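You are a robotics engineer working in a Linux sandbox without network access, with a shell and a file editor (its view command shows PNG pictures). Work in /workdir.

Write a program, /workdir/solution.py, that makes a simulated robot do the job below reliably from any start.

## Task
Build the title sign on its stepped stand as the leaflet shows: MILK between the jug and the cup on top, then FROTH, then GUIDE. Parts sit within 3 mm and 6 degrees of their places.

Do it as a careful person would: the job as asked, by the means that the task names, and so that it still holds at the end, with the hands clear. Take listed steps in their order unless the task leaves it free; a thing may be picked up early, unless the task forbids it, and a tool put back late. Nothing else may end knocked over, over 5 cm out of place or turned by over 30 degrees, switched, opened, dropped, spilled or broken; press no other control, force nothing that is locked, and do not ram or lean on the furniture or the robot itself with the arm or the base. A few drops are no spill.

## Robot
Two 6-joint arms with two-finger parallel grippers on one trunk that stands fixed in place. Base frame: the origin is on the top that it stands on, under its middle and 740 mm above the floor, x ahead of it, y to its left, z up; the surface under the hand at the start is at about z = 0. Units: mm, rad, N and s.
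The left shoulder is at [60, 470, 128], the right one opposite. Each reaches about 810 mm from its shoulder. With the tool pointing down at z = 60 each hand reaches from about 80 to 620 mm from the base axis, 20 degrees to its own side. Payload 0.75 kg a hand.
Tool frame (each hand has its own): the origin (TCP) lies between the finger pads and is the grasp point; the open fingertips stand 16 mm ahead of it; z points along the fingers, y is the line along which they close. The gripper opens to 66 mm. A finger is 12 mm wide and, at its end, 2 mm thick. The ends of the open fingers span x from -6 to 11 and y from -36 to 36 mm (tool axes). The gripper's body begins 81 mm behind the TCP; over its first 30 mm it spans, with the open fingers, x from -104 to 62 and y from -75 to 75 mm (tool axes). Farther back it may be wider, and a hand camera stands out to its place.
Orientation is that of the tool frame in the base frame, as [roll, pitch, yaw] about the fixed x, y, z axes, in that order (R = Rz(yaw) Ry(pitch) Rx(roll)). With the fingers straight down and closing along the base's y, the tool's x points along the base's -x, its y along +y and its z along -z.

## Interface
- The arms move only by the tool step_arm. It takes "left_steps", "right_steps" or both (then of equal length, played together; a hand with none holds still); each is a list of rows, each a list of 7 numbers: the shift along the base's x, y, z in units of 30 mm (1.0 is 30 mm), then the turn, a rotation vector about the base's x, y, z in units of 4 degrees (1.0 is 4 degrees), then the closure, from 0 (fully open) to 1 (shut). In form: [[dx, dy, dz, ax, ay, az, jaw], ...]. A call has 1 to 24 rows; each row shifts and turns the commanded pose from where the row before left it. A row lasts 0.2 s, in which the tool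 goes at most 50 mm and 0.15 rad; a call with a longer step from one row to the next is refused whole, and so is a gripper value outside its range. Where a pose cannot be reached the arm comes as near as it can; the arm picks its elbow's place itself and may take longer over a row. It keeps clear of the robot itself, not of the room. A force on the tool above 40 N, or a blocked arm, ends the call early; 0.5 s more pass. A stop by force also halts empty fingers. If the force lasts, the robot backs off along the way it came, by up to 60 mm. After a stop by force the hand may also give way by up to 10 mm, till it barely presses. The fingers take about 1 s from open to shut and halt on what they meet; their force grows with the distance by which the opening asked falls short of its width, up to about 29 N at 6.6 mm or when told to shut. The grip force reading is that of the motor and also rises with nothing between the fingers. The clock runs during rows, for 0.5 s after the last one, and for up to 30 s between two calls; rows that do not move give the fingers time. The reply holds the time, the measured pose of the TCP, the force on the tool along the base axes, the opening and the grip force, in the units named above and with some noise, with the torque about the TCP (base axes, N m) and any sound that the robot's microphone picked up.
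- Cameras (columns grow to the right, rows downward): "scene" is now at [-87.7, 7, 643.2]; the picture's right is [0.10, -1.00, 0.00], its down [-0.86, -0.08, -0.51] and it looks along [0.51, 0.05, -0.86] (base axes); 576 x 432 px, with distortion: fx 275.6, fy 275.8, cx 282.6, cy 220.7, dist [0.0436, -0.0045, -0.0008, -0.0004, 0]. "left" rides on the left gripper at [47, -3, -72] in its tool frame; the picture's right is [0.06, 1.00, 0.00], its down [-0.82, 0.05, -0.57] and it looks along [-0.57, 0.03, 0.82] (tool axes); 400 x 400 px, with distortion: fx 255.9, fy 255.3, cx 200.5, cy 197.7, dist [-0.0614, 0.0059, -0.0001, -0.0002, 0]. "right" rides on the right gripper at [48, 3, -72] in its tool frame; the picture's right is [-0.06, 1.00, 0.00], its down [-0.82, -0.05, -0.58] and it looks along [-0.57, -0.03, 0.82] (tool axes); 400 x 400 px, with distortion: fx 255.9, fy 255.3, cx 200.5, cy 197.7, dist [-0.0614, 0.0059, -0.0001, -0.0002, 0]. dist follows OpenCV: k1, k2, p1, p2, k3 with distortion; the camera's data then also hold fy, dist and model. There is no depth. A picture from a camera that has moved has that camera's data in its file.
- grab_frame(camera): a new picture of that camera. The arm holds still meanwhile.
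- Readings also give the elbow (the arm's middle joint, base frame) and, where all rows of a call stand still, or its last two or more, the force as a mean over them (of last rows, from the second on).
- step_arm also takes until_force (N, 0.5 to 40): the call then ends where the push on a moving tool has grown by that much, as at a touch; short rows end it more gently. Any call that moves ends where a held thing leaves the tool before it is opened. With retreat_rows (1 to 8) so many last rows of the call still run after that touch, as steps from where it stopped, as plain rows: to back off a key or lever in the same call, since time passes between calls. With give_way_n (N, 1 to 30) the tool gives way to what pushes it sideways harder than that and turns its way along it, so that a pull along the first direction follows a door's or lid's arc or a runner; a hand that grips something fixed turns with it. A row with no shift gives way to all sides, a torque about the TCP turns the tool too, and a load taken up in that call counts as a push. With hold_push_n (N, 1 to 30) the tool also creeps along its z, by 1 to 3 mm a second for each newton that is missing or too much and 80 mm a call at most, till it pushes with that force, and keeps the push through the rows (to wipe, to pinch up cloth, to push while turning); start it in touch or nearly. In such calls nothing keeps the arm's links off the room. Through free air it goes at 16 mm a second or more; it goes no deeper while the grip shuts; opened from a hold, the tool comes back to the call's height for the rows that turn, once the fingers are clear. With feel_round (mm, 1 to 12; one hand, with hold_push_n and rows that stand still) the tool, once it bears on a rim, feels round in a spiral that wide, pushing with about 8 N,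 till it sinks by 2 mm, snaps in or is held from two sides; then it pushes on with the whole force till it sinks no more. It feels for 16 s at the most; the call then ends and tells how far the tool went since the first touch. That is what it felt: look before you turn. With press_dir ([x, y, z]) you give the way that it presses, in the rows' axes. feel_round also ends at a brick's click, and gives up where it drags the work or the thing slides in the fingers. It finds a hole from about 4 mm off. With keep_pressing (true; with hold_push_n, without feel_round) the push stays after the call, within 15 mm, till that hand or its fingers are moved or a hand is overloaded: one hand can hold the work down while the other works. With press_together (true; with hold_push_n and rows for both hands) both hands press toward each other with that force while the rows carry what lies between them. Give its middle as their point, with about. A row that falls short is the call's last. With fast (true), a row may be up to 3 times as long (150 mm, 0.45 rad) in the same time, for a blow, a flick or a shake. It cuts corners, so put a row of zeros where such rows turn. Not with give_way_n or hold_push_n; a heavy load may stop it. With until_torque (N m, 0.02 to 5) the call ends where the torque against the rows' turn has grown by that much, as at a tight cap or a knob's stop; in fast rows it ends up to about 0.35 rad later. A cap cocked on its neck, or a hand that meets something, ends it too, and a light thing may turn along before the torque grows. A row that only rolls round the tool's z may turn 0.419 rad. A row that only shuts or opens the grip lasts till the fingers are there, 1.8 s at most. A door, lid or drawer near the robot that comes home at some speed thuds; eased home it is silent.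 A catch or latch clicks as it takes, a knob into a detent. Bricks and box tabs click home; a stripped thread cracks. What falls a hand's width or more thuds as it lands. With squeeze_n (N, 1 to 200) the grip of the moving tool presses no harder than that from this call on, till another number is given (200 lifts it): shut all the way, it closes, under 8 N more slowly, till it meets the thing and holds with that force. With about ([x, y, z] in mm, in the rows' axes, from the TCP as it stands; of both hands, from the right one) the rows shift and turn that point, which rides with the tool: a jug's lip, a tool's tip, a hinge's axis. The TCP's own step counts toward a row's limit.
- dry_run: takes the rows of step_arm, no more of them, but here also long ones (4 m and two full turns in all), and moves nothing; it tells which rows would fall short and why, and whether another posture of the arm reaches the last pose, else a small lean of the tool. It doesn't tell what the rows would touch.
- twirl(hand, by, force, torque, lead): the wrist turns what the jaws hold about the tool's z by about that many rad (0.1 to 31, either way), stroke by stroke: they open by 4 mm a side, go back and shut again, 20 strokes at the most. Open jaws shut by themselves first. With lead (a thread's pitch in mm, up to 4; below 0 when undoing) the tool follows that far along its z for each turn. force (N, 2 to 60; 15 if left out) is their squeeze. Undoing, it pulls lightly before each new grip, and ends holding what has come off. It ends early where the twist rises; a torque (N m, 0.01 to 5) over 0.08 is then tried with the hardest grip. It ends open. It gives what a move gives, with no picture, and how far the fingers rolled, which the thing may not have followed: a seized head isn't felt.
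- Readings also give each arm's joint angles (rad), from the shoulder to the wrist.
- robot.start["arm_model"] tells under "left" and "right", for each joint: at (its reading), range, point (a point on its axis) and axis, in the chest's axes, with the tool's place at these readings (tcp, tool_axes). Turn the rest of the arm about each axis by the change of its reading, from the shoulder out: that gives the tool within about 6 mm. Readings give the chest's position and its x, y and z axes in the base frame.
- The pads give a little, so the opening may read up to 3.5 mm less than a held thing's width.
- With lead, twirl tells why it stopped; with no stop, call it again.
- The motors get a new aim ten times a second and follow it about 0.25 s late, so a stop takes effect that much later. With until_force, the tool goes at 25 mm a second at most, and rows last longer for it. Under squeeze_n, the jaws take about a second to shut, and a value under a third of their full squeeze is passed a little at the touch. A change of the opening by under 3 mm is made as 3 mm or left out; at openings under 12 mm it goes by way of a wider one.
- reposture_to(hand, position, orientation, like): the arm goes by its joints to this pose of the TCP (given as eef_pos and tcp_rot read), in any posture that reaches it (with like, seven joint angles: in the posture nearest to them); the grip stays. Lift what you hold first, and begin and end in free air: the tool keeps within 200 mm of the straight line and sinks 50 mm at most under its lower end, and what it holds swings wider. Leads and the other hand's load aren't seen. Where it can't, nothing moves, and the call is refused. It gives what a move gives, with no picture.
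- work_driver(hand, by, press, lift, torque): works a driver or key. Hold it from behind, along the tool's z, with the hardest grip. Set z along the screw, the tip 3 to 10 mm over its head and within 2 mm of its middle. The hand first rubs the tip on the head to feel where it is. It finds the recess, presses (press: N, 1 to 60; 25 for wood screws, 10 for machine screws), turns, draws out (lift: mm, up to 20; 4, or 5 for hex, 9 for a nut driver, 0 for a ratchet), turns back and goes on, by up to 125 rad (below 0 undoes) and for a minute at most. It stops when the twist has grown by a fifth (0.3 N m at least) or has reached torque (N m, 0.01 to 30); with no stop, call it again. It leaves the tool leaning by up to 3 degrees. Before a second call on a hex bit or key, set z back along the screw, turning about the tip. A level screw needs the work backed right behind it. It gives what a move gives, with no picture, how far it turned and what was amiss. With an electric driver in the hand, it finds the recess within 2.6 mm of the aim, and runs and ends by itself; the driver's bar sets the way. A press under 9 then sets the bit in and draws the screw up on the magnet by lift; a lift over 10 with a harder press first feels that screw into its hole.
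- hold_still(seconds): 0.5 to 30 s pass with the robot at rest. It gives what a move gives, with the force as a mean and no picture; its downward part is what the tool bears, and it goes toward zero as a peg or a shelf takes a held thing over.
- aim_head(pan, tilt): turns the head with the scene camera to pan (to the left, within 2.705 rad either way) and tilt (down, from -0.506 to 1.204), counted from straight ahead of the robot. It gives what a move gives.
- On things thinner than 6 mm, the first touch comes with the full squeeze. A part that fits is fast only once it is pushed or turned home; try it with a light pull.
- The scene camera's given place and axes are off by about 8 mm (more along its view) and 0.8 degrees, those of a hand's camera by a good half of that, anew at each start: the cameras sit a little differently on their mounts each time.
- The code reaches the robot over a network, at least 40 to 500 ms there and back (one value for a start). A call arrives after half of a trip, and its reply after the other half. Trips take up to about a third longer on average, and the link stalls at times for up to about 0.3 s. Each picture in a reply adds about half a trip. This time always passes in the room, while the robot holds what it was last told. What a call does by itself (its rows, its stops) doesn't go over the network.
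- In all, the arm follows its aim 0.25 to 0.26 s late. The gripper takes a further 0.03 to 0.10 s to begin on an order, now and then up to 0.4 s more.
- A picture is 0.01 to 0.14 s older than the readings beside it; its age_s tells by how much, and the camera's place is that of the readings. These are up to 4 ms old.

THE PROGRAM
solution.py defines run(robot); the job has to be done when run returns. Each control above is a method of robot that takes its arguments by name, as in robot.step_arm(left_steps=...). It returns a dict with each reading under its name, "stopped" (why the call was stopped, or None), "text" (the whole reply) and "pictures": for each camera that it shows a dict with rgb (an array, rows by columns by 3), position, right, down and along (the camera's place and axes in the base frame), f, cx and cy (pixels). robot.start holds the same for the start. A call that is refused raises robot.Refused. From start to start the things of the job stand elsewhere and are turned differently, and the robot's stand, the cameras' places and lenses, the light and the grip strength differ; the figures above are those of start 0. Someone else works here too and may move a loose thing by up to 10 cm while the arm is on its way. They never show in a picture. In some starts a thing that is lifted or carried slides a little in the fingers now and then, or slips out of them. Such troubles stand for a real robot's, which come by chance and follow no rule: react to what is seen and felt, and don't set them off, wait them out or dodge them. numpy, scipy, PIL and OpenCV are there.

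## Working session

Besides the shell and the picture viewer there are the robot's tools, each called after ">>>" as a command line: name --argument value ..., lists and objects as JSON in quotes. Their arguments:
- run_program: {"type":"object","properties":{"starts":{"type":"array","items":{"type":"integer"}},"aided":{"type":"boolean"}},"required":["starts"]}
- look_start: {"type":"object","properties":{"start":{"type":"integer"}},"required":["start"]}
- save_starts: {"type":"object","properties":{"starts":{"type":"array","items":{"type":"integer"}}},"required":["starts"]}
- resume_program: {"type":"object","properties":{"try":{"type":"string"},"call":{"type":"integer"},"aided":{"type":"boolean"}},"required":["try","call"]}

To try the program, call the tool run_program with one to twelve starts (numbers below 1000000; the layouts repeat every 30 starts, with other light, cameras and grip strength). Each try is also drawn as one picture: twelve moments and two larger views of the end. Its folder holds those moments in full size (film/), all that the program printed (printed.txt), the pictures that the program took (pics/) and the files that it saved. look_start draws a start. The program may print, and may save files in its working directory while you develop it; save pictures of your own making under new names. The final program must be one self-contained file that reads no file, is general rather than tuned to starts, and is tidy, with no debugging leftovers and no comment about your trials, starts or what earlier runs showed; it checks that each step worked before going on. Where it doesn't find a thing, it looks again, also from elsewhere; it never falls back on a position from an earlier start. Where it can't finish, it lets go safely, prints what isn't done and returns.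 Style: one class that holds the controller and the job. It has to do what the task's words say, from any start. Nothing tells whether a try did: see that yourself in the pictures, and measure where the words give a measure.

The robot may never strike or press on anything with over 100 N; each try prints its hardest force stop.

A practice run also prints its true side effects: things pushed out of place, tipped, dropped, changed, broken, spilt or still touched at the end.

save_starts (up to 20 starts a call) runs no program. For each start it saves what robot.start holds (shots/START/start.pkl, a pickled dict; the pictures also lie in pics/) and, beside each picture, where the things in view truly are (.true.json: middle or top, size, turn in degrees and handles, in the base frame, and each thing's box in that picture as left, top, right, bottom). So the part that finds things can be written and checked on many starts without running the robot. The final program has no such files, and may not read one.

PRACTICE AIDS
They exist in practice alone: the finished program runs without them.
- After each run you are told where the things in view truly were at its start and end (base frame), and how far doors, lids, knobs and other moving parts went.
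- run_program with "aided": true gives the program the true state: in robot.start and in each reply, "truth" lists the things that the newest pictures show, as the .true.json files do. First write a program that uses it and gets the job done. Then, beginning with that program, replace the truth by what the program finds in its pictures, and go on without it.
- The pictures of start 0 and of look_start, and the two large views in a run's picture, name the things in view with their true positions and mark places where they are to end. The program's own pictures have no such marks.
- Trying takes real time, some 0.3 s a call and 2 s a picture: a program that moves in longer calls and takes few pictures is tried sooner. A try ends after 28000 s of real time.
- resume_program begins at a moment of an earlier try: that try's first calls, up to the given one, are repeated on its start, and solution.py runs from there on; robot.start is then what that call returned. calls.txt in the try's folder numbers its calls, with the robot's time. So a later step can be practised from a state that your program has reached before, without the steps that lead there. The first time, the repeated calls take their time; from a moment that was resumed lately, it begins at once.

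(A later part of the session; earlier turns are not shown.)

```bash
cd /workdir; cat src/c_vision.py src/d_find.py
```

```text
# ---------------------------------------------------------------- cameras

def make_view(picture):
    axes = np.array([picture['right'], picture['down'], picture['along']]).T
    rgb = np.ascontiguousarray(picture['rgb'])
    return Record(pose=frame(picture['position'], Rotation.from_matrix(axes).as_matrix()),
                  parent=None, rgb=rgb, image=rgb.astype(np.float32),
                  focal=np.array([picture['f'], picture['fy']]),
                  centre=np.array([picture['cx'], picture['cy']]),
                  lens=np.array(picture['dist'], float), size=np.array(rgb.shape[1::-1]),
                  mask=np.zeros(rgb.shape[:2], np.uint8), edge_maps=None)


def project(view, points, pose=None):
    """Pixels and depths of points."""
    local = apply(inv(view.pose if pose is None else pose), points)
    depth = np.maximum(local[..., 2], 1.0)
    x, y = local[..., 0] / depth, local[..., 1] / depth
    k1, k2, p1, p2 = view.lens[:4]
    r2 = np.minimum(x * x + y * y, 2.5)
    gain = 1 + r2 * (k1 + k2 * r2)
    u = x * gain + 2 * p1 * x * y + p2 * (r2 + 2 * np.minimum(x * x, 2.5))
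    v = y * gain + 2 * p2 * x * y + p1 * (r2 + 2 * np.minimum(y * y, 2.5))
    return np.stack([u, v], -1) * view.focal + view.centre, local[..., 2]


def pixel_rates(view, points, normals):
    """How fast the points' images move along the normals as the points move."""
    local = apply(inv(view.pose), points)
    x, y = local[:, 0] / local[:, 2], local[:, 1] / local[:, 2]
    r2 = x * x + y * y
    k1, k2 = view.lens[:2]
    gain, scaled = 1 + r2 * (k1 + k2 * r2), normals * view.focal
    radial = (scaled[:, 0] * x + scaled[:, 1] * y) * 2 * (k1 + 2 * k2 * r2)
    a, b = scaled[:, 0] * gain + radial * x, scaled[:, 1] * gain + radial * y
    return np.c_[a, b, -a * x - b * y] / local[:, 2:] @ view.pose[:3, :3].T


def on_plane(view, pixels, height):
    """Where the rays through pixels meet a level plane."""
    matrix = np.diag(np.r_[view.focal, 1])
    matrix[:2, 2] = view.centre
    flat = cv2.undistortPoints(np.array(pixels, float).reshape(-1, 1, 2), matrix, view.lens)
    rays = np.c_[flat[:, 0], np.ones(len(flat))] @ view.pose[:3, :3].T
    eye = view.pose[:3, 3]
    return eye + rays * ((height - eye[2]) / np.minimum(rays[:, 2:], -1e-3))


def in_sight(view, pixels, depths, margin=4):
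    ok = (depths > 15) & ((pixels > margin) & (pixels < view.size - 1 - margin)).all(-1)
    return ok & (pick(view.mask, pixels) == 0)


def pick(image, pixels):
    """The image's values at the nearest pixels."""
    u = np.clip(pixels[..., 0] + 0.5, 0, image.shape[1] - 1).astype(int)
    v = np.clip(pixels[..., 1] + 0.5, 0, image.shape[0] - 1).astype(int)
    return image[v, u]


def hidden(eye, points, things):
    """Which points lie behind any of the things."""
    out = np.zeros(len(points), bool)
    way = unit(points - eye)
    ends = points - 0.8 * way
    for thing in things:
        offset = middle(thing) - eye
        near = np.flatnonzero(offset @ offset - (way @ offset) ** 2 < thing.shape.radius ** 2)
        if not len(near):
            continue
        back = inv(thing.pose)
        own_eye, own_ends = apply(back, eye), apply(back, ends[near])
        for solid in thing.shape.prisms:
            start = solid.axes @ own_eye
            ray = own_ends @ solid.axes.T - start
            ray[np.abs(ray) < 1e-9] = 1e-9
            ta, tb = (solid.low + 0.02 - start) / ray, (solid.high - 0.02 - start) / ray
            enter = np.maximum(np.minimum(ta, tb).max(1), 0)
            leave = np.minimum(np.maximum(ta, tb).min(1), 1)
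            i = np.flatnonzero((enter < leave) & ~out[near])
            if not len(i):
                continue
            p = start[:2] + enter[i, None] * ray[i, :2]
            r = (leave - enter)[i, None] * ray[i, :2]
            side = solid.b - solid.a
            dx, dy = solid.a[:, 0] - p[:, :1], solid.a[:, 1] - p[:, 1:]
            cross = r[:, :1] * side[:, 1] - r[:, 1:] * side[:, 0]
            cross[np.abs(cross) < 1e-12] = 1e-12
            t = (dx * side[:, 1] - dy * side[:, 0]) / cross
            s = (dx * r[:, 1:] - dy * r[:, :1]) / cross
            out[near[i]] = ((t > 0) & (t < 1) & (s >= 0) & (s <= 1)).any(1) | inside(solid, p + r / 2)
    return out


def image_normals(view, points, ways):
    """Pixels of edge points, the edges' normals there and pixels per mm of edge."""
    pixels = project(view, points)[0]
    along = (project(view, points + 0.5 * ways)[0] - pixels) * 2
    return pixels, unit(along[:, ::-1] * (-1, 1)), norm(along, axis=1)


def visible_edges(view, things, blockers, spacing=3.0):
    """Points on the things' edges that the view should show, a few pixels apart."""
    eye, parts = view.pose[:3, 3], []
    for number, thing in enumerate(things):
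        shape = thing.shape
        sight = unit(apply(inv(thing.pose), eye) - shape.points)
        a, b = (shape.normal_a * sight).sum(1), (shape.normal_b * sight).sum(1)
        faces = np.where(shape.kind == SHARP, np.maximum(a, b), np.minimum(a, b)) > 0.02
        points = apply(thing.pose, shape.points)
        i = np.flatnonzero(np.where(shape.kind == ROUNDED, a * b < 0, faces)
                           & in_sight(view, *project(view, points)))
        pixels, normals, scale = image_normals(view, points[i], shape.ways[i] @ thing.pose[:3, :3].T)
        count = np.floor(np.cumsum(np.minimum(scale * shape.span[i] / spacing, 1)))
        keep = np.diff(count, prepend=0) > 0
        parts.append(np.c_[np.full(len(i), number), shape.points[i], points[i], pixels, normals,
                           (a * b < 0)[i]][keep])
    rows = np.vstack(parts)
    rows = rows[~hidden(eye, rows[:, 4:7], blockers)]
    return Record(owner=rows[:, 0].astype(int), local=rows[:, 1:4], points=rows[:, 4:7],
                  pixels=rows[:, 7:9], normals=rows[:, 9:11], outline=rows[:, 11] > 0)


def find_edges(view, pixels, normals, reach, keep=3):
    """Offsets and strengths of the strongest colour steps along each normal."""
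    offsets = steps(reach + 1.5, 0.5)
    sideways = normals[:, ::-1] * (1, -1)
    spots = (pixels[:, None, None] + offsets[:, None, None] * normals[:, None, None]
             + steps(1, 1)[:, None] * sideways[:, None, None])
    spots = spots.reshape(len(pixels), -1, 2).astype(np.float32)
    strip = cv2.remap(view.image, spots[..., 0], spots[..., 1], cv2.INTER_CUBIC,
                      borderMode=cv2.BORDER_REPLICATE).reshape(len(pixels), len(offsets), -1, 3).mean(2)
    slope = norm(strip[:, 4:] + strip[:, 3:-1] - strip[:, 1:-3] - strip[:, :-4], axis=2) / 3
    a, b, c = slope[:, :-2], slope[:, 1:-1], slope[:, 2:]
    peaks = np.where((b >= a) & (b > c), b, 0)
    places = offsets[3:-3] + np.clip(0.25 * (a - c) / np.minimum(a - 2 * b + c, -1e-6), -0.5, 0.5)
    best = np.argsort(-peaks, 1)[:, :keep]
    return np.take_along_axis(places, best, 1), np.take_along_axis(peaks, best, 1)


def edge_weights(misses, strengths, scale):
    """For each edge point, the weight and the miss of its best matching step."""
    quality = np.clip((strengths - 4) / 16, 0, 1) * np.sqrt(strengths / np.maximum(strengths[:, :1], 1))
    weights = quality / (1 + (misses / scale) ** 2) ** 2
    best = weights.argmax(1)[:, None]
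    return np.take_along_axis(weights, best, 1)[:, 0], np.take_along_axis(misses, best, 1)[:, 0]


def agreement(view, things, blockers):
    """For each thing, how well its edges show (0 to 1) and how many points tell."""
    edges = visible_edges(view, things, blockers)
    counts = np.bincount(edges.owner, minlength=len(things))
    if not counts.any():
        return np.zeros(len(things)), counts
    weights = edge_weights(*find_edges(view, edges.pixels, edges.normals, 2.5), 1.2)[0]
    return np.bincount(edges.owner, weights, len(things)) / np.maximum(counts, 1), counts


def fit(view, things, blockers, movers, covariance, reaches, start=None):
    """Nudges the movers (things, or the view) till the things' edges match the picture.

    Returns the nudges and their covariance; the prior is zero with `covariance`.
    """
    everyone = [view] + list(blockers) + [t for t in things if not among(t, blockers)]
    rest = {id(t): t.pose for t in everyone + list(movers)}
    column = {id(m): 6 * i for i, m in enumerate(movers)}

    def arrange(nudges):
        motions = {id(m): nudge(rest[id(m)], nudges[column[id(m)]:][:6]) @ inv(rest[id(m)])
                   for m in movers}
        for thing in everyone:
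            thing.pose = rest[id(thing)]
            for link in ancestry(thing):
                if id(link) in motions:
                    thing.pose = motions[id(link)] @ thing.pose

    prior = normal = inv(covariance)
    nudges = np.zeros(len(prior)) if start is None else start.copy()
    arrange(nudges)
    for reach in reaches:
        edges = visible_edges(view, things, blockers)
        if len(edges.owner) < 5:
            break
        offsets, strengths = find_edges(view, edges.pixels, edges.normals, reach)
        rates = pixel_rates(view, edges.points, edges.normals)
        slopes = np.zeros((len(rates), len(prior)))
        for number, thing in enumerate(things):
            own = edges.owner == number
            for link, sign in [(view, -1)] + [(link, 1) for link in ancestry(thing)]:
                if id(link) in column:
                    lever = np.cross(edges.points[own] - link.pose[:3, 3], rates[own])
                    slopes[own, column[id(link)]:column[id(link)] + 6] += sign * np.c_[rates[own], lever]
        change = np.zeros(len(prior))
        for round_ in range(6):
            scale = max(0.5, reach * 0.6 ** (round_ + 1))
            weights, misses = edge_weights(offsets - (slopes @ change)[:, None], strengths, scale)
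            weighted = slopes.T * (weights / (2 * scale) ** 2)
            normal = prior + weighted @ slopes
            change += np.linalg.solve(normal, weighted @ misses - prior @ (nudges + change))
        nudges += change
        arrange(nudges)
    return nudges, inv(normal)


def edge_maps(view):
    """How much each pixel looks like an edge, for eight directions of its normal."""
    if view.edge_maps is None:
        soft = cv2.GaussianBlur(np.sqrt(view.image + 8), (0, 0), 1.0)
        gx, gy = cv2.Sobel(soft, -1, 1, 0), cv2.Sobel(soft, -1, 0, 1)
        xx, xy, yy = (gx * gx).sum(2), (gx * gy).sum(2), (gy * gy).sum(2)
        maps = []
        for angle in np.arange(8) * np.pi / 8:
            c, s = np.cos(angle), np.sin(angle)
            across = np.sqrt(np.maximum(c * c * xx + 2 * c * s * xy + s * s * yy, 0))
            along = np.sqrt(np.maximum(s * s * xx - 2 * c * s * xy + c * c * yy, 0))
            strength = np.tanh(np.maximum(across - 1.5 * along - 0.5, 0) / 4).astype(np.float32)
            strength[view.mask > 0] = 0.15
            strength = cv2.GaussianBlur(strength, (0, 0), 1.5)
            strength[[0, -1]] = strength[:, [0, -1]] = 0.15
            maps.append(strength)
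        view.edge_maps = np.stack(maps, -1)
    return view.edge_maps


def edge_support(view, pixels, normals):
    """Mean edge likeness of sets of pixels (sets by points by 2) with the given normals."""
    direction = np.round(np.arctan2(normals[:, 1], normals[:, 0]) / np.pi * 8).astype(int) % 8
    u, v = np.moveaxis(np.clip(pixels + 0.5, 0, view.size - 1).astype(int), -1, 0)
    return edge_maps(view)[v, u, direction].mean(-1)


def camera_guesses(view, things, span, count=4):
    """Likely camera poses, when the picture may be up to `span` pixels off the map."""
    edges = visible_edges(view, things, things, 8)
    if len(edges.owner) < 10:
        return []
    distance = np.median(project(view, edges.points)[1])
    slides, found = lattice(steps(span, 2), steps(span, 2)), []
    for roll, zoom in product(steps(span / 6, 1.5), steps(span / 450, 0.04)):
        pose = view.pose @ shift(z=zoom * distance) @ turn(z=roll)
        pixels = project(view, edges.points, pose)[0]
        support = edge_support(view, pixels + slides[:, None], edges.normals @ rot((0, 0, roll * DEG))[:2, :2])
        du, dv = slides[support.argmax()] / view.focal / 1.1
        found.append((support.max(), pose @ frame(axes=rot((dv, -du, 0)))))
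    return [pose for _, pose in sorted(found, key=lambda item: -item[0])[:count]]


def pose_guesses(view, things, blockers, poses, slides, count=4):
    """The likeliest of the poses of things[0], each with its best slide; the rest ride on it."""
    rest, found = [thing.pose for thing in things], []
    for pose in poses:
        for thing, own in zip(things, rest):
            thing.pose = pose @ inv(rest[0]) @ own
        edges = visible_edges(view, things, things + list(blockers))
        i = np.arange(len(edges.owner))[::len(edges.owner) // 150 + 1]
        if len(i) >= 10:
            pixels = project(view, edges.points[i] + slides[:, None])[0]
            support = edge_support(view, pixels, edges.normals[i])
            found.append((support.max(), frame(slides[support.argmax()]) @ pose))
    for thing, own in zip(things, rest):
        thing.pose = own
    return [pose for _, pose in sorted(found, key=lambda item: -item[0])[:count]]


# Outline of one finger in the tool frame, with its inner tip at y = 0.
FINGER_LINES = (((-2.8, 0.25, 13), (-24, 6.14, -45), 16), ((0.75, -0.05, 16), (5.75, -0.02, 16), 5),
                ((8.88, 3.7, 12), (14.3, 15.35, -15), 12))
FINGER_TIP = np.array([(-1.75, 0, 16), (8.25, 0, 16), (8.3, 2.2, 16), (14.3, 15.4, -15),
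                       (20, 21, -30), (28, 8, -48), (28, 26, -48), (30, 8, -58), (-27, 6.8, -52),
                       (-29, 7.5, -60), (-27, 26, -55), (-10, 20, -20)])
FINGER_ROOT = np.vstack([FINGER_TIP[5:11], lattice((-22, 25), (8, 60), (-72,))])


def camera_mount(view, nominal, opening):
    """The camera's true pose in the tool frame, from the outline of the open fingers."""
    points, ways = [], []
    for side, (number, (start, end, count)) in product((1, -1), enumerate(FINGER_LINES)):
        line = (np.linspace(start, end, count) + (0, opening / 2, 0)) * (1, side, 1)
        points.append(line)
        ways.append(np.tile(unit(line[1] - line[0]) * (side if number else -side), (count, 1)))
    points, ways = np.vstack(points), np.vstack(ways)
    view.pose = nominal
    normals = image_normals(view, points, ways)[1]
    shade = cv2.GaussianBlur(np.log(view.image.mean(2) + 15), (0, 0), 1.5)
    slope = np.dstack([cv2.Sobel(shade, -1, 1, 0), cv2.Sobel(shade, -1, 0, 1)])
    slides = lattice(steps(14, 1), steps(10, 1), steps(20, 1.5))
    darkening = (pick(slope, project(view, points - slides[:, None])[0]) * normals).sum(-1)
    change = np.r_[slides[darkening.clip(-1, 1).mean(1).argmin()], 0, 0, 0]
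    for reach in (4, 2, 2):
        view.pose = nudge(nominal, change)
        pixels, normals, _ = image_normals(view, points, ways)
        offsets, strengths = find_edges(view, pixels, normals, reach, 1)
        ok = (strengths[:, 0] > 10) & in_sight(view, pixels, 100)
        found = (pixels + offsets * normals)[ok]
< truncated lines 295-298 >
...(5, 5, 8, .01, .01, .01)]

        change = least_squares(misses, change, loss='soft_l1', x_scale='jac').x
    return nudge(nominal, change)


def mask_hull(view, points, pose=None):
    """Masks the part of the picture that the points' hull covers."""
    between = [points + (point - points) * share for point in points for share in (0.25, 0.5, 1)]
    pixels = project(view, np.vstack(between), pose)[0].clip(-3000, 3000)
    hull = cv2.convexHull(pixels.round().astype(np.int32))
    cv2.fillConvexPoly(view.mask, hull, 1)
    cv2.polylines(view.mask, [hull], True, 1, 6)


def mask_fingers(view, mount, opening):
    for side, part in product((1, -1), (FINGER_TIP, FINGER_ROOT)):
        mask_hull(view, (part + (0, opening / 2, 0)) * (1, side, 1), mount)


# ---------------------------------------------------------------- finding things

GRID_X, GRID_Y = np.arange(-160, 760, 4.0), np.arange(-800, 800, 4.0)
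TINT_BINS = np.arange(-0.34, 0.04, 0.01)
HEAD_AIMS = ((0, 1.05), (-0.6, 1.0), (0.6, 1.0))
# Paint, height and apparent size of the large things as the head sees them.
FOOTPRINTS = {'stand': ('brown', 60, 284, 210), 'rack': ('pale', 25, 188, 115),
              'rail5': ('tan', 14, 280, 30), 'rail6': ('tan', 14, 280, 30)}
STAND_REACH = 560
LEAST_MATCH = {'stand': 0.38, 'leaflet': 0.5, 'rail6': 0.6, 'rail5': 0.6, 'rack': 0.43}
# A loose piece stands on its tab or lies on either face.
RESTS = (shift(z=TAB), shift(z=THICK / 2) @ turn(x=-90), shift(z=THICK / 2) @ turn(x=90))
PIECE_CENTRE = np.array([0, 0, FOOT + 19.0])
LOOSE = spread(np.eye(4), (3, 3, 0.4), (0.5, 0.5, 5))
IN_RACK = (0.8, 0.7, 0.25), (0.4, 0.4, 2.5)
IN_SLOT = (0.4, 0.4, 0.25), (0.4, 0.4, 1.5)
ON_PEGS = (0.5, 0.5, 0.25), (0.3, 0.1, 0.2)


def tints(view):
    """Each pixel's redness, blueness and brightness, as logarithms."""
    red, green, blue = np.moveaxis(np.log(cv2.GaussianBlur(view.image, (0, 0), 0.7) + 4), 2, 0)
    return np.dstack([red - green, blue - green, green])


def learn_table_tint(camera, view):
    """Gives a view the tint that its camera has most often seen where the table is."""
    pixels, depths = project(view, lattice(np.arange(0, 520, 8), steps(480, 8), [0]))
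    seen = pick(tints(view), pixels[in_sight(view, pixels, depths)])
    camera.tally = camera.tally + cv2.GaussianBlur(np.histogram2d(*seen.T[:2], [TINT_BINS] * 2)[0], (0, 0), 2.5)
    view.table_tint = TINT_BINS[list(np.unravel_index(camera.tally.argmax(), camera.tally.shape))]


def paint_masks(view):
    """Sorts the pixels by colour, judged against the green of the table."""
    tint, table = tints(view), np.r_[view.table_tint, 5.0]
    for _ in range(3):
        near = (tint[..., 2] > 4) & (view.mask == 0) & (norm(tint[..., :2] - table[:2], axis=2) < 0.08)
        if near.sum() > 500:
            table = np.median(tint[near], 0)
    red, blue, light = np.moveaxis(tint - table, 2, 0)
    masks = {'green': (red < 0.09) & (red > -0.17) & (np.abs(blue) < 0.1) & (light > -0.8),
             'blue': (red < -0.05) & (red > -0.45) & (blue > 0.25) & (light > -0.8),
             'pale': (red > 0.075) & (red < 0.25) & (np.abs(blue) < 0.14) & (light > -0.75),
             'tan': (red > 0.25) & (red < 0.52) & (blue < -0.13) & (light > -0.6),
             'brown': (red > 0.25) & (red < 0.6) & (light < -0.55),
             'orange': (red > 0.56) & (blue < -0.36) & (light > -1.3)}
    masks['white'] = masks['pale'] & (light > -0.4)
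    for paint, halo in (('orange', 7), ('tan', 5)):
        masks['white'] &= cv2.dilate(masks[paint].astype(np.uint8), np.ones((halo, halo))) == 0
    return {paint: mask & (view.mask == 0) for paint, mask in masks.items()}


def silhouettes(view, things, margin=1):
    """The pixels that the things' prisms cover, taken as boxes."""
    mask = np.zeros(view.mask.shape, np.uint8)
    for thing in things:
        for solid in thing.shape.prisms:
            if solid.paint == 'green':
                continue
            corners = lattice(*zip(solid.low, solid.high))
            if thing.kind == 'stand' and solid.paint == 'brown':
                corners = np.array([(u, v, w) for u, v in solid.a for w in (solid.low[2], solid.high[2])])
            pixels, depths = project(view, apply(thing.pose, corners @ solid.axes))
            if (depths > 15).sum() > 2:
                hull = cv2.convexHull(pixels[depths > 15].clip(-3000, 3000).round().astype(np.int32))
                cv2.fillConvexPoly(mask, hull, 1)
    return cv2.dilate(mask, np.ones((2 * margin + 1,) * 2, np.uint8)) > 0


def footprint_matches(view, mask, height, length, width, count):
    """Level poses at which a rectangle of this size is best filled by the mask."""
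    pixels, depths = project(view, lattice(GRID_X, GRID_Y, [height]))
    plan = (pick(mask, pixels) & in_sight(view, pixels, depths)).reshape(len(GRID_X), -1).astype(np.float32)
    offsets, yaws, fills = steps(np.hypot(length, width) / 2 + 16, 4), np.arange(-180, 0, 3), []
    for yaw in yaws:
        local = np.abs(apply(turn(z=-yaw), lattice(offsets, offsets, [0]))[:, :2])
        beyond = (local - (length / 2, width / 2)).max(1).reshape(len(offsets), -1)
        body, rim = beyond <= 0, (beyond > 4) & (beyond < 16)
        fills.append(cv2.filter2D(plan, -1, body / body.sum() - 0.6 * rim / rim.sum(),
                                  borderType=cv2.BORDER_CONSTANT))
    best, way, found = np.max(fills, 0), np.argmax(fills, 0), []
    while len(found) < count and best.max() > 0.3:
        i, j = np.unravel_index(best.argmax(), best.shape)
        found.append(level(GRID_X[i], GRID_Y[j], 0, yaws[way[i, j]]))
        local = np.abs(apply(inv(found[-1]), lattice(GRID_X, GRID_Y, [0]))[:, :2])
        best[(local < (length * 0.7, width * 0.8)).all(1).reshape(best.shape)] = 0
    return found


def landing(start, end, things):
    """The place 25 mm short of where the line from start to end first meets a thing."""
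    line = np.linspace(start, end, 150)[1:]
    return line[np.r_[hidden(start, line, things)[:-1], True].argmax()] - 25 * unit(end - start)


def sightings(view, things):
    """Each patch of a piece's colour that the things don't explain, the likeliest first."""
    masks, found, light = paint_masks(view), [], view.image.mean(2)
    for rack in [silhouettes(view, [thing], 2) for thing in things if thing.kind == 'rack']:
        if rack.any():
            masks['white'] &= ~rack | (light > 1.2 * np.percentile(light[rack], 60))
    plain = masks['green'] | silhouettes(view, [thing for thing in things if thing.kind in FOOTPRINTS])
    explained = silhouettes(view, [thing for thing in things if thing.kind not in FOOTPRINTS], 2)
    for paint in PAINTED:
        joined = cv2.morphologyEx((masks[paint] & ~explained).astype(np.uint8), cv2.MORPH_CLOSE, np.ones((3, 3)))
        count, labels, stats, middles = cv2.connectedComponentsWithStats(joined)
        for i in np.flatnonzero(stats[1:, 4] > 3) + 1:
            place = landing(view.pose[:3, 3], on_plane(view, middles[i], 0)[0], things)
            scale = norm(place - view.pose[:3, 3]) / view.focal[0]
            area, extent = stats[i, 4] * scale ** 2, stats[i, 2:4].max() * scale
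            if area < (60 if paint == 'orange' else 120) or extent > 95 or not within_reach(place):
                continue
            patch = (labels == i).astype(np.uint8)
            ring = cv2.dilate(patch, np.ones((11, 11))) > cv2.dilate(patch, np.ones((5, 5)))
            merit = plain[ring].mean() + min(area / 500, 1) + (paint == 'orange')
            found.append(Record(paint=paint, place=place, pixel=middles[i], merit=merit))
    return sorted(found, key=lambda sighting: -sighting.merit)


def within_reach(place):
    nearest = min(norm((place - shoulder(side))[:2]) for side in SIDES.values())
    return place[0] > -120 and abs(place[1]) < 680 and 115 < nearest < 720 and norm(place[:2]) > 65


def clutter_heights(view, known):
    """For each cell of the table, how tall something unknown standing there could be."""
    masks = paint_masks(view)
    bare = (masks['green'] | masks['blue'] | known).astype(np.uint8)
    bare = cv2.morphologyEx(bare, cv2.MORPH_CLOSE, np.ones((6, 6)))
    cells = lattice(GRID_X, GRID_Y, [0])
    heights, covered = np.zeros(len(cells)), np.arange(len(cells))
    for height in range(0, 300, 10):
        pixels, depths = project(view, cells[covered] + (0, 0, height))
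        covered = covered[(pick(bare, pixels) == 0) & in_sight(view, pixels, depths)]
        heights[covered] += 10
    return cv2.dilate(heights.reshape(len(GRID_X), -1), np.ones((5, 5)))


def cell_values(grid, points):
    return pick(grid, (points[:, 1::-1] - (GRID_Y[0], GRID_X[0])) / 4)


def best_fit(view, thing, blockers, guesses, doubt, reaches=(4, 2, 2)):
    """Fits one thing from each guess; returns the best evidence, score and pose."""
    best = -np.inf, 0.0, thing.pose
    for guess in guesses:
        thing.pose = guess
        fit(view, [thing], blockers + [thing], [thing], doubt, reaches)
        (score,), (count,) = agreement(view, [thing], blockers + [thing])
        if (score - 0.4) * count > best[0] and count > 5:
            best = (score - 0.4) * count, score * count / (count + 5), thing.pose
    return best


def level_slides(reach, step):
    return lattice(steps(reach, step), steps(reach, step), [0])


@lru_cache(maxsize=None)
def all_rests(kind):
    """The usual rests of a piece, and those on the sides and the top of its outline."""
    points, rests = SHAPES[kind].points, list(RESTS)
    hull = cv2.approxPolyDP(cv2.convexHull(points[:, ::2].astype(np.float32)), 0.1, True)[:, 0]
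    for ends in zip(hull, np.roll(hull, -1, 0)):
        way = unit(ends[1] - ends[0])
        first, last = (np.array(ends) - points[:, ::2].mean(0)) @ way
        if first < 2 and last > -2 and last - first > 6 and max(ends[0][1], ends[1][1]) > 1 - TAB:
            tilt = turn(y=np.arctan2(way[1], way[0]) / DEG)
            rests.append(shift(z=-apply(tilt, points)[:, 2].min()) @ tilt)
    return rests


def resting_guesses(view, thing, blockers, pixel):
    """Likely poses of a piece that rests on the table and shows at this pixel."""
    guesses = []
    for rest in all_rests(thing.kind):
        centre = apply(rest, PIECE_CENTRE)
        place = on_plane(view, pixel, centre[2])[0]
        poses = [frame(place) @ turn(z=yaw) @ frame(-centre) @ rest for yaw in range(0, 360, 10)]
        thing.pose = poses[0]
        guesses += pose_guesses(view, [thing], blockers, poses, level_slides(22, 2), 3)
    return guesses


def tumbled_guesses(view, thing, others, place):
    """Likely poses of a piece that lies anyhow, near this place."""
    pieces = silhouettes(view, [other for other in others if other.kind in GLYPHS])
    spare = Record(**{**vars(view), 'mask': view.mask | pieces, 'edge_maps': None})
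    sight, found = unit(place - view.pose[:3, 3]), []
    across = unit(np.cross(view.pose[:3, 1], sight))
    axes = frame(place, np.c_[across, np.cross(sight, across), sight])
    slides = level_slides(18, 1.8) @ axes[:3, :3].T
    pixel_slides = project(view, place + slides)[0] - project(view, place)[0]
    for tilt in range(8, 180, 15):
        for yaw in np.arange(0, 360, 15 / np.sin(tilt * DEG)):
            thing.pose = axes @ turn(x=tilt) @ turn(z=yaw) @ frame(-PIECE_CENTRE)
            edges, options = visible_edges(view, [thing], [thing], 4), []
            for roll in range(0, 360, 10) if len(edges.owner) > 10 else ():
                spin = axes @ turn(z=roll) @ inv(axes)
                support = edge_support(spare, project(view, apply(spin, edges.points))[0] + pixel_slides[:, None],
                                       edges.normals @ rot((0, 0, -roll * DEG))[:2, :2])
                options.append(((support.max() - 0.12) * len(edges.owner) ** 0.5,
                                frame(slides[support.argmax()]) @ spin @ thing.pose))
            found += sorted(options, key=lambda item: -item[0])[:2]
    return [pose for _, pose in sorted(found, key=lambda item: -item[0])[:40]]


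def free_doubt(view, pose):
    """What one picture leaves open about a piece that may lie anyhow."""
    sight = unit(pose[:3, 3] - view.pose[:3, 3])
    return spread(pose, 3, 8) + np.pad(np.outer(sight, sight) * 15 ** 2, (0, 3))


def fallen_rail(view, kind, things):
    """Fits a rail that lies at any height and slant; returns the evidence, score and pose."""
    rail, guesses = make_thing(kind, np.eye(4)), []
    mask = paint_masks(view)['tan'] & ~silhouettes(view, [thing for thing in things if is_rail(thing)])
    flats = [shift(z=height) @ flat for height in (30, 75, 120)
             for flat in footprint_matches(view, mask, height, 260, 24, 6) if flat[0, 3] > 0]
    for flat, roll in product(flats, range(-60, 91, 30)):
        hinge, poses = unit(np.cross(flat[:3, 0], (flat - view.pose)[:3, 3])), []
        for slant, yaw in product(steps(32, 8), steps(3, 1.5)):
            along = rot(UP * yaw * DEG) @ rot(hinge * slant * DEG) @ flat[:3, 0]
            across = unit(np.cross(UP, along))
            poses.append(frame(flat[:3, 3], np.c_[along, across, np.cross(along, across)])
                         @ turn(x=roll) @ frame(-rail.shape.middle))
        slides = lattice(steps(39, 3), steps(15, 2.5), [0]) @ flat[:3, :3].T
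        guesses += pose_guesses(view, [rail], [], poses, slides, 3)
    return best_fit(view, rail, things, guesses, spread(np.eye(4), 15, 8), (5, 3, 2, 2))


def rail_in_depth(view, rail, others, head_view):
    """The best pose for a rail in a second view; the head's view leaves its distance and roll open."""
    centre, sight = rail.pose @ frame(rail.shape.middle), unit(middle(rail) - head_view.pose[:3, 3])
    flat = level(*centre[:3, 3], heading(centre))
    slides, guesses = lattice(steps(12, 2), steps(20, 1), [0]) @ flat[:3, :3].T, [rail.pose]
    for roll in range(-60, 91, 30):
        poses = [frame(distance * sight) @ flat @ turn(y=slant) @ turn(x=roll) @ frame(-rail.shape.middle)
                 for distance, slant in product(steps(36, 4), steps(6, 3))]
        guesses += pose_guesses(view, [rail], others, poses, slides, 3)
    return best_fit(view, rail, others, guesses, spread(np.eye(4), 6, 5), (5, 3, 2, 2))[2]


def cross_fit(views, thing, blockers, free):
    """Fits a piece that was found in the first view to all views; returns evidence and scores."""
    blockers, doubt = blockers + [thing], free_doubt(views[0], thing.pose) if free else LOOSE
    if free:
        slides = np.outer(steps(40, 1.5), unit(middle(thing) - views[0].pose[:3, 3]))
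        thing.pose = (pose_guesses(views[-1], [thing], [], [thing.pose], slides) or [thing.pose])[0]
    for view in views[::-1] * 2:
        doubt = inv(inv(4 * fit(view, [thing], blockers, [thing], doubt, (4, 2, 2))[1]) + inv(doubt))
    scores, counts = np.array([agreement(view, [thing], blockers) for view in views])[..., 0].T
    return (scores - 0.35) @ counts, scores * counts / (counts + 5)
```

```bash
cd /workdir; cat src/e_arm.py src/f_plan.py
```

```text
# ---------------------------------------------------------------- arm geometry

SIDES = {'left': 1, 'right': -1}
UPPER_ARM, FOREARM, HAND = np.array([60.0, 0, 300]), 300.0, 200.0
TOOL_AXES = np.array([[0, 0, 1], [0, 1, 0], [-1, 0, 0.0]])
JOINT_LOW = np.array([-1.2, -1.4, 0.1, -2.2, 0.2, -2.98])
JOINT_HIGH = np.array([2.4, 1.18, 3.0, 2.2, 2.14, 2.98])
FULL_OPENING, FINGERTIP = 66.0, np.array([3.0, 0, 16])
DOWN = turn(y=180)
MOST_TRIM = 0.05


def shoulder(side):
    return np.array([60.0, 470.0 * side, 128.1])


def chain(side, joints):
    """The tool's pose, and each joint's axis and a point on it."""
    place, axes, ways, points = shoulder(side), np.eye(3), [], []
    links = (((0, 0, -side), 0, (0, 0, 0)), ((0, 1, 0), 0, UPPER_ARM),
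             ((0, 1, 0), -np.pi / 2, (0, 0, 0)), ((-side, 0, 0), 0, (FOREARM, 0, 0)),
             ((0, 1, 0), 0, (0, 0, 0)), ((-side, 0, 0), 0, (HAND, 0, 0)))
    for angle, (way, offset, link) in zip(joints, links):
        ways.append(axes @ way)
        points.append(place)
        axes = axes @ rot(np.multiply(way, angle + offset))
        place = place + axes @ link
    return frame(place, axes @ TOOL_AXES), np.array(ways), np.array(points)


def joints_for(side, pose):
    """Elbow-up joint angles for a tool pose; None if it is too far off."""
    wrist = pose[:3, 3] - HAND * pose[:3, 2] - shoulder(side)
    upper, reach = norm(UPPER_ARM), norm(wrist)
    if not 60 < reach < upper + FOREARM - 0.5:
        return None
    swing = np.arctan2(wrist[1], wrist[0])
    slope = np.arctan2(np.hypot(*wrist[:2]), wrist[2])
    upper_slope = slope - np.arccos((upper ** 2 + reach ** 2 - FOREARM ** 2) / (2 * upper * reach))
    fore_slope = slope + np.arccos((FOREARM ** 2 + reach ** 2 - upper ** 2) / (2 * FOREARM * reach))
    lift = upper_slope - np.arctan2(UPPER_ARM[0], UPPER_ARM[2])
    own = (rot((0, 0, swing)) @ rot((0, fore_slope - np.pi / 2, 0))).T @ pose[:3, :3] @ TOOL_AXES.T
    return np.array([-side * swing, lift, fore_slope - lift, -side * np.arctan2(own[1, 0], -own[2, 0]),
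                     np.arccos(np.clip(own[0, 0], -1, 1)), -side * np.arctan2(own[0, 1], own[0, 2])])


# An arm's errors: joint offsets, then nudges of the tool and of the arm's base.
ARM_DOUBT = np.r_[np.array([1.5, 1, 1, 3, 2, 2]) * DEG, [1.5] * 3, [0.4 * DEG] * 3,
                  [3.5] * 3, [0.4 * DEG] * 3]


def mountings(side, errors):
    """The true base and tool, each relative to the one that the readings assume."""
    root = frame(shoulder(side))
    return nudge(root, errors[12:]) @ inv(root), nudge(np.eye(4), errors[6:12])


def error_rates(side, joints, at):
    """How a pose at the place `at`, carried by the tool, changes with the arm's errors."""
    tool, ways, points = chain(side, joints)
    columns = [np.c_[np.cross(ways, at - points), ways]]
    for axes, origin in ((tool[:3, :3].T, tool[:3, 3]), (np.eye(3), shoulder(side))):
        columns += [np.c_[axes, np.zeros((3, 3))], np.c_[np.cross(axes, at - origin), axes]]
    return np.vstack(columns).T


def joint_lag(side, joints):
    """How far each joint's command must lead it against the arm's weight, and against friction."""
    tool, ways, pivots = chain(side, joints)
    load = (np.cross(UP, apply(tool, (0, 0, -110)) - pivots) * ways).sum(1) / 1e5
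    return (load * (0, -4, -2.9, -9.3, -4.8, 0),
            np.abs(load) * (0, 2.5, 2.2, 0, 0, 0) + np.array([1.5, 2, 0.1, 2.5, 3.3, 2.4]) / 1e3)


def box_points(low, high, spacing):
    axes = [np.linspace(a, b, max(2, int(np.ceil((b - a) / spacing)) + 1)) for a, b in zip(low, high)]
    points = lattice(*axes)
    return points[((points == low) | (points == high)).any(1)]


def finger_points():
    rows = []
    for back in (0, 5, 10, 16, 23, 31, 38, 46, 55, 64):
        low, high = -2 - 0.365 * back, np.interp(back, (0, 31, 46, 64), (8.3, 14.3, 20, 28))
        outer = np.interp(back, (0, 31, 46, 64), (2.5, 15.4, 21, 26))
        rows.append(lattice(np.linspace(low, high, 2 + int(back / 15)), (0.093 * back, outer), (16 - back,)))
    return np.vstack(rows + [box_points((-28, 8, -81), (28, 30, -58), 16)])


FINGER_POINTS = finger_points()
HAND_POINTS = np.vstack([box_points(*box) for box in (
    ((-21, -79, -114), (21, 79, -77), 15), ((-29, -45, -114), (29, 45, -77), 20),
    ((35, -21, -104), (66, 21, -65), 14), ((-108, -27, -144), (-30, 27, -86), 18),
    ((-43, -43, -235), (43, 43, -111), 28))])


def hand_points(opening):
    finger = FINGER_POINTS + (0, opening / 2, 0)
    return np.vstack([finger, finger * (1, -1, 1), HAND_POINTS])


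def robot_parts():
    """The camera's pole and the arms' bases."""
    parts = [obstacle(np.eye(4), ((-48, -48, 0), (48, 48, 25)), ((-50, -25, 0), (25, 25, 130)),
                      ((-95, -25, 130), (0, 25, 330)), ((-170, -40, 330), (-40, 40, 700)))]
    for side in SIDES.values():
        parts.append(obstacle(shift(*shoulder(side)[:2]), *[
            ((-x, -y, 0), (x, y, 170)) for x, y in ((78, 25), (68, 48), (48, 68), (25, 78))]))
    return parts


def back_wall(leaflet):
    """The wall behind the leaflet's riser, and the other leaflets that stand along it."""
    return obstacle(shift(x=leaflet.pose[0, 3]), ((190, -1500, 0), (900, 1500, 1500)),
                    ((-35, 590, 0), (190, 1500, 400)), ((-35, -1500, 0), (190, -590, 400)))


def arm_outlines(side, joints):
    """Sets of points whose hulls cover an arm's base, its links and its hand."""
    tool, _, pivots = chain(side, joints)
    cube = lattice(*[(-50, 50)] * 3)
    return [lattice((-190, 110), (-110, 110), (0, 30)) + pivots[0] * (1, 1, 0),
            apply(tool, lattice((-110, 70), (-80, 80), (-200, 20)))] + [
        np.vstack([a + cube, b + cube]) for a, b in zip([pivots[0] * (1, 1, 0), *pivots[1:4]], pivots[1:5])]


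def clearance(points, things):
    """The least distance from the points to the things' boxes; negative inside one."""
    least = 100.0
    for thing in things:
        local = apply(inv(thing.pose), points)
        local = local[((local > thing.shape.low - least) & (local < thing.shape.high + least)).all(1)]
        if len(local):
            low, high = thing.shape.boxes[:, 0, None], thing.shape.boxes[:, 1, None]
            beyond = np.maximum(low - local, local - high)
            distance = norm(np.maximum(beyond, 0), axis=2) + np.minimum(beyond.max(2), 0)
            least = min(least, distance.min())
            if least < -2:
                break
    return least


# ---------------------------------------------------------------- grips

OPEN_TO_TAKE, OPEN_TO_LEAVE = 16, 8
UNUSUAL, REGRIP_COST = 12, 12


def is_rail(thing):
    return thing.kind.startswith('rail')


def face_grip(x, z, facing, lean):
    """The tool in a part's frame: fingertips at (x, z), camera and lean toward `facing` x."""
    return shift(x, 0, z) @ turn(z=90 + 90 * facing) @ turn(y=180 - lean) @ frame(-FINGERTIP)


def make_grip(pose, cost, width, facing=0, roll=0, play=OPEN_TO_TAKE, rough=False):
    """With a roll the hand comes in aslant, and the part tips to meet the pads as they shut."""
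    pivot = shift(z=24 if width == THICK else 8)
    entry = pivot @ turn(x=roll) @ inv(pivot) @ pose
    return Record(pose=pose, entry=entry, width=width, facing=facing, play=min(play, FULL_OPENING - width),
                  rough=rough, cost=cost + roll ** 2 / 14 + (OPEN_TO_TAKE - play) * 1.5)


def face_grips(kind):
    """Grips on a piece's two faces, with the pads well on the material."""
    glyph = SHAPES[kind].prisms[0]
    pad = lattice(steps(4, 2) + FINGERTIP[0], [0], FINGERTIP[2] - np.array([0.5, 2, 4, 6, 9]))
    grips = []
    for facing, lean in product((1, -1), (-45, -20, -10, 0, 10, 20, 30, 38, 50, 62)):
        options = []
        for x, depth in product(steps(12, 2), (7, 10, 13, 16, 19, 22)):
            pose = face_grip(x, glyph.high[1] - depth, facing, lean)
            bare = [1 - inside(glyph, apply(pose, pad)[:, [0, 2]] + (0, slide)).mean() for slide in (0, 5, 10)]
            cost = np.dot(bare, (8, 2, 1)) + abs(x - 4 * facing) / 10 + abs(depth - 19) / 6
            options.append((cost + (lean / 25) ** 2 - min(lean, 0) / 5 + UNUSUAL * (lean > 45), x, depth, pose))
        chosen = []
        for cost, x, depth, pose in sorted(options, key=lambda item: item[0]):
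            if len(chosen) < 4 and all(np.hypot(x - a, depth - b) > 7 for a, b in chosen):
                grips += [make_grip(pose, cost, THICK, facing, roll)
                          for roll in ((0,) if chosen else (0, 7, -7, 14, -14))]
                chosen.append((x, depth))
        cost, _, _, pose = min((option for option in options if option[2] == 7), key=lambda item: item[0])
        grips += [make_grip(pose, cost, THICK, facing, roll, OPEN_TO_LEAVE) for roll in (0, 7, -7)]
    return grips


def edge_grips(kind):
    """Grips across a piece's width or height, from all round, where two edges stand opposite."""
    points, grips = SHAPES[kind].points, []
    for axes in (np.eye(4), turn(y=90)):
        across, _, along = apply(inv(axes), points).T
        chosen = []
        for spot in np.r_[FOOT / 2, np.arange(along.max() - 4, along.min() + 3, -1)]:
            near, wide = (across[np.abs(along - spot) < reach] for reach in (2, 5))
            if np.ptp(wide) > np.ptp(near) + 0.6 or any(abs(spot - other) < 14 for other in chosen):
                continue
            chosen.append(spot)
            width = np.ptp(near)
            for lean, way in product(range(-180, 180, 15), (90, -90)):
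                place = near.min() + width / 2, -2.5 * np.sin(lean * DEG) ** 3, spot - 2.5 * np.cos(lean * DEG)
                pose = axes @ frame(place) @ turn(x=-lean) @ turn(z=way) @ DOWN @ frame(-FINGERTIP)
                x, y, back = (apply(inv(pose), points) - FINGERTIP).T * [[1], [1], [-1]]
                if np.abs(y[(back > -2) & (np.abs(x) < 7 + 0.37 * back)]).max() < width / 2 + 1:
                    cost = UNUSUAL + 2 * (len(chosen) > 1) + abs(width - 34) / 4
                    grips += [make_grip(pose, cost, width, play=play) for play in (OPEN_TO_TAKE, OPEN_TO_LEAVE)]
    return grips


def rough_grips(part):
    """Grips that only enclose a piece as it now rests; it turns to suit the pads as they shut."""
    centre, grips = shift(z=part.shape.high[2] / 2), []
    for yaw, roll, lean in product(range(0, 360, 10), steps(30, 7.5), steps(50, 10)):
        axes = frame(axes=part.pose[:3, :3].T) @ turn(z=yaw) @ turn(x=roll) @ turn(y=lean) @ DOWN
        askew = (np.arccos(np.abs(axes[:3, 1]).clip(0, 1)) / DEG / (22, 36, 22)).min()
        for depth in (4, -5) if askew < 1 else ():
            pose = centre @ axes @ shift(z=depth) @ frame(-FINGERTIP)
            x, y, z = (apply(inv(pose), part.shape.points) - FINGERTIP).T
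            between = y[(z < 2) & (np.abs(x) < 7 - 0.37 * z)]
            if z.min() < -8 and len(between) and np.ptp(between) < FULL_OPENING - OPEN_TO_LEAVE:
                grips.append(make_grip(pose @ shift(y=(between.min() + between.max()) / 2),
                                       2 * UNUSUAL + 10 * askew ** 2 - depth / 3, np.ptp(between),
                                       play=OPEN_TO_LEAVE, rough=True))
    return grips


@lru_cache(maxsize=None)
def grips_for(kind):
    if kind in GLYPHS:
        return face_grips(kind) + edge_grips(kind)
    return [make_grip(face_grip(facing * offset, 5 + 2 * (play < OPEN_TO_TAKE), facing, lean),
                      (offset / 30) ** 2 + (lean / 22) ** 2, 28, facing, roll, play)
            for facing, offset, lean in product((1, -1), (-60, -20, 0, 20, 40, 60, 90), (0, 10, 20, 30, 40))
            for roll, play in ((0, OPEN_TO_TAKE), (0, OPEN_TO_LEAVE), (12, OPEN_TO_LEAVE), (-12, OPEN_TO_LEAVE))]


def stands_up(grip):
    """Whether the grip is on the foot's ends and suits both a lying and a standing piece."""
    return grip.cost < UNUSUAL + 1 and not grip.facing and abs(grip.pose[2, 2] + 0.7) < 0.1


def rests_of(part):
    return (np.eye(4),) if is_rail(part) else RESTS


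def approach(grip, pose):
    """The side from which the hand comes to a part at this pose, and to which it leaves."""
    _, closing, fingers = (pose @ grip.pose)[:3, :3].T
    return unit(UP - closing * closing[2]) if grip.facing else -fingers


# A seat is a row and a slot in it; the slot None stands for the row's rail.
SEATS = [(row, None) for row in (2, 1, 0)] + [
    (row, slot) for row, kinds in enumerate(ROWS)
    for slot in sorted(range(len(kinds)), key=lambda i: abs(slot_x(i, len(kinds))))]


def kind_for(seat):
    row, slot = seat
    return 'rail%d' % len(ROWS[row]) if slot is None else ROWS[row][slot]


def tipped(facing, angle):
    """A piece tipped about the front corner of its tab on the `facing` side."""
    corner = shift(9 * facing, -4, -TAB)
    return corner @ turn(x=angle, y=facing * angle) @ inv(corner)


def circle(radius):
    return [(radius * np.cos(angle), radius * np.sin(angle)) for angle in np.arange(9) * np.pi / 4]
```

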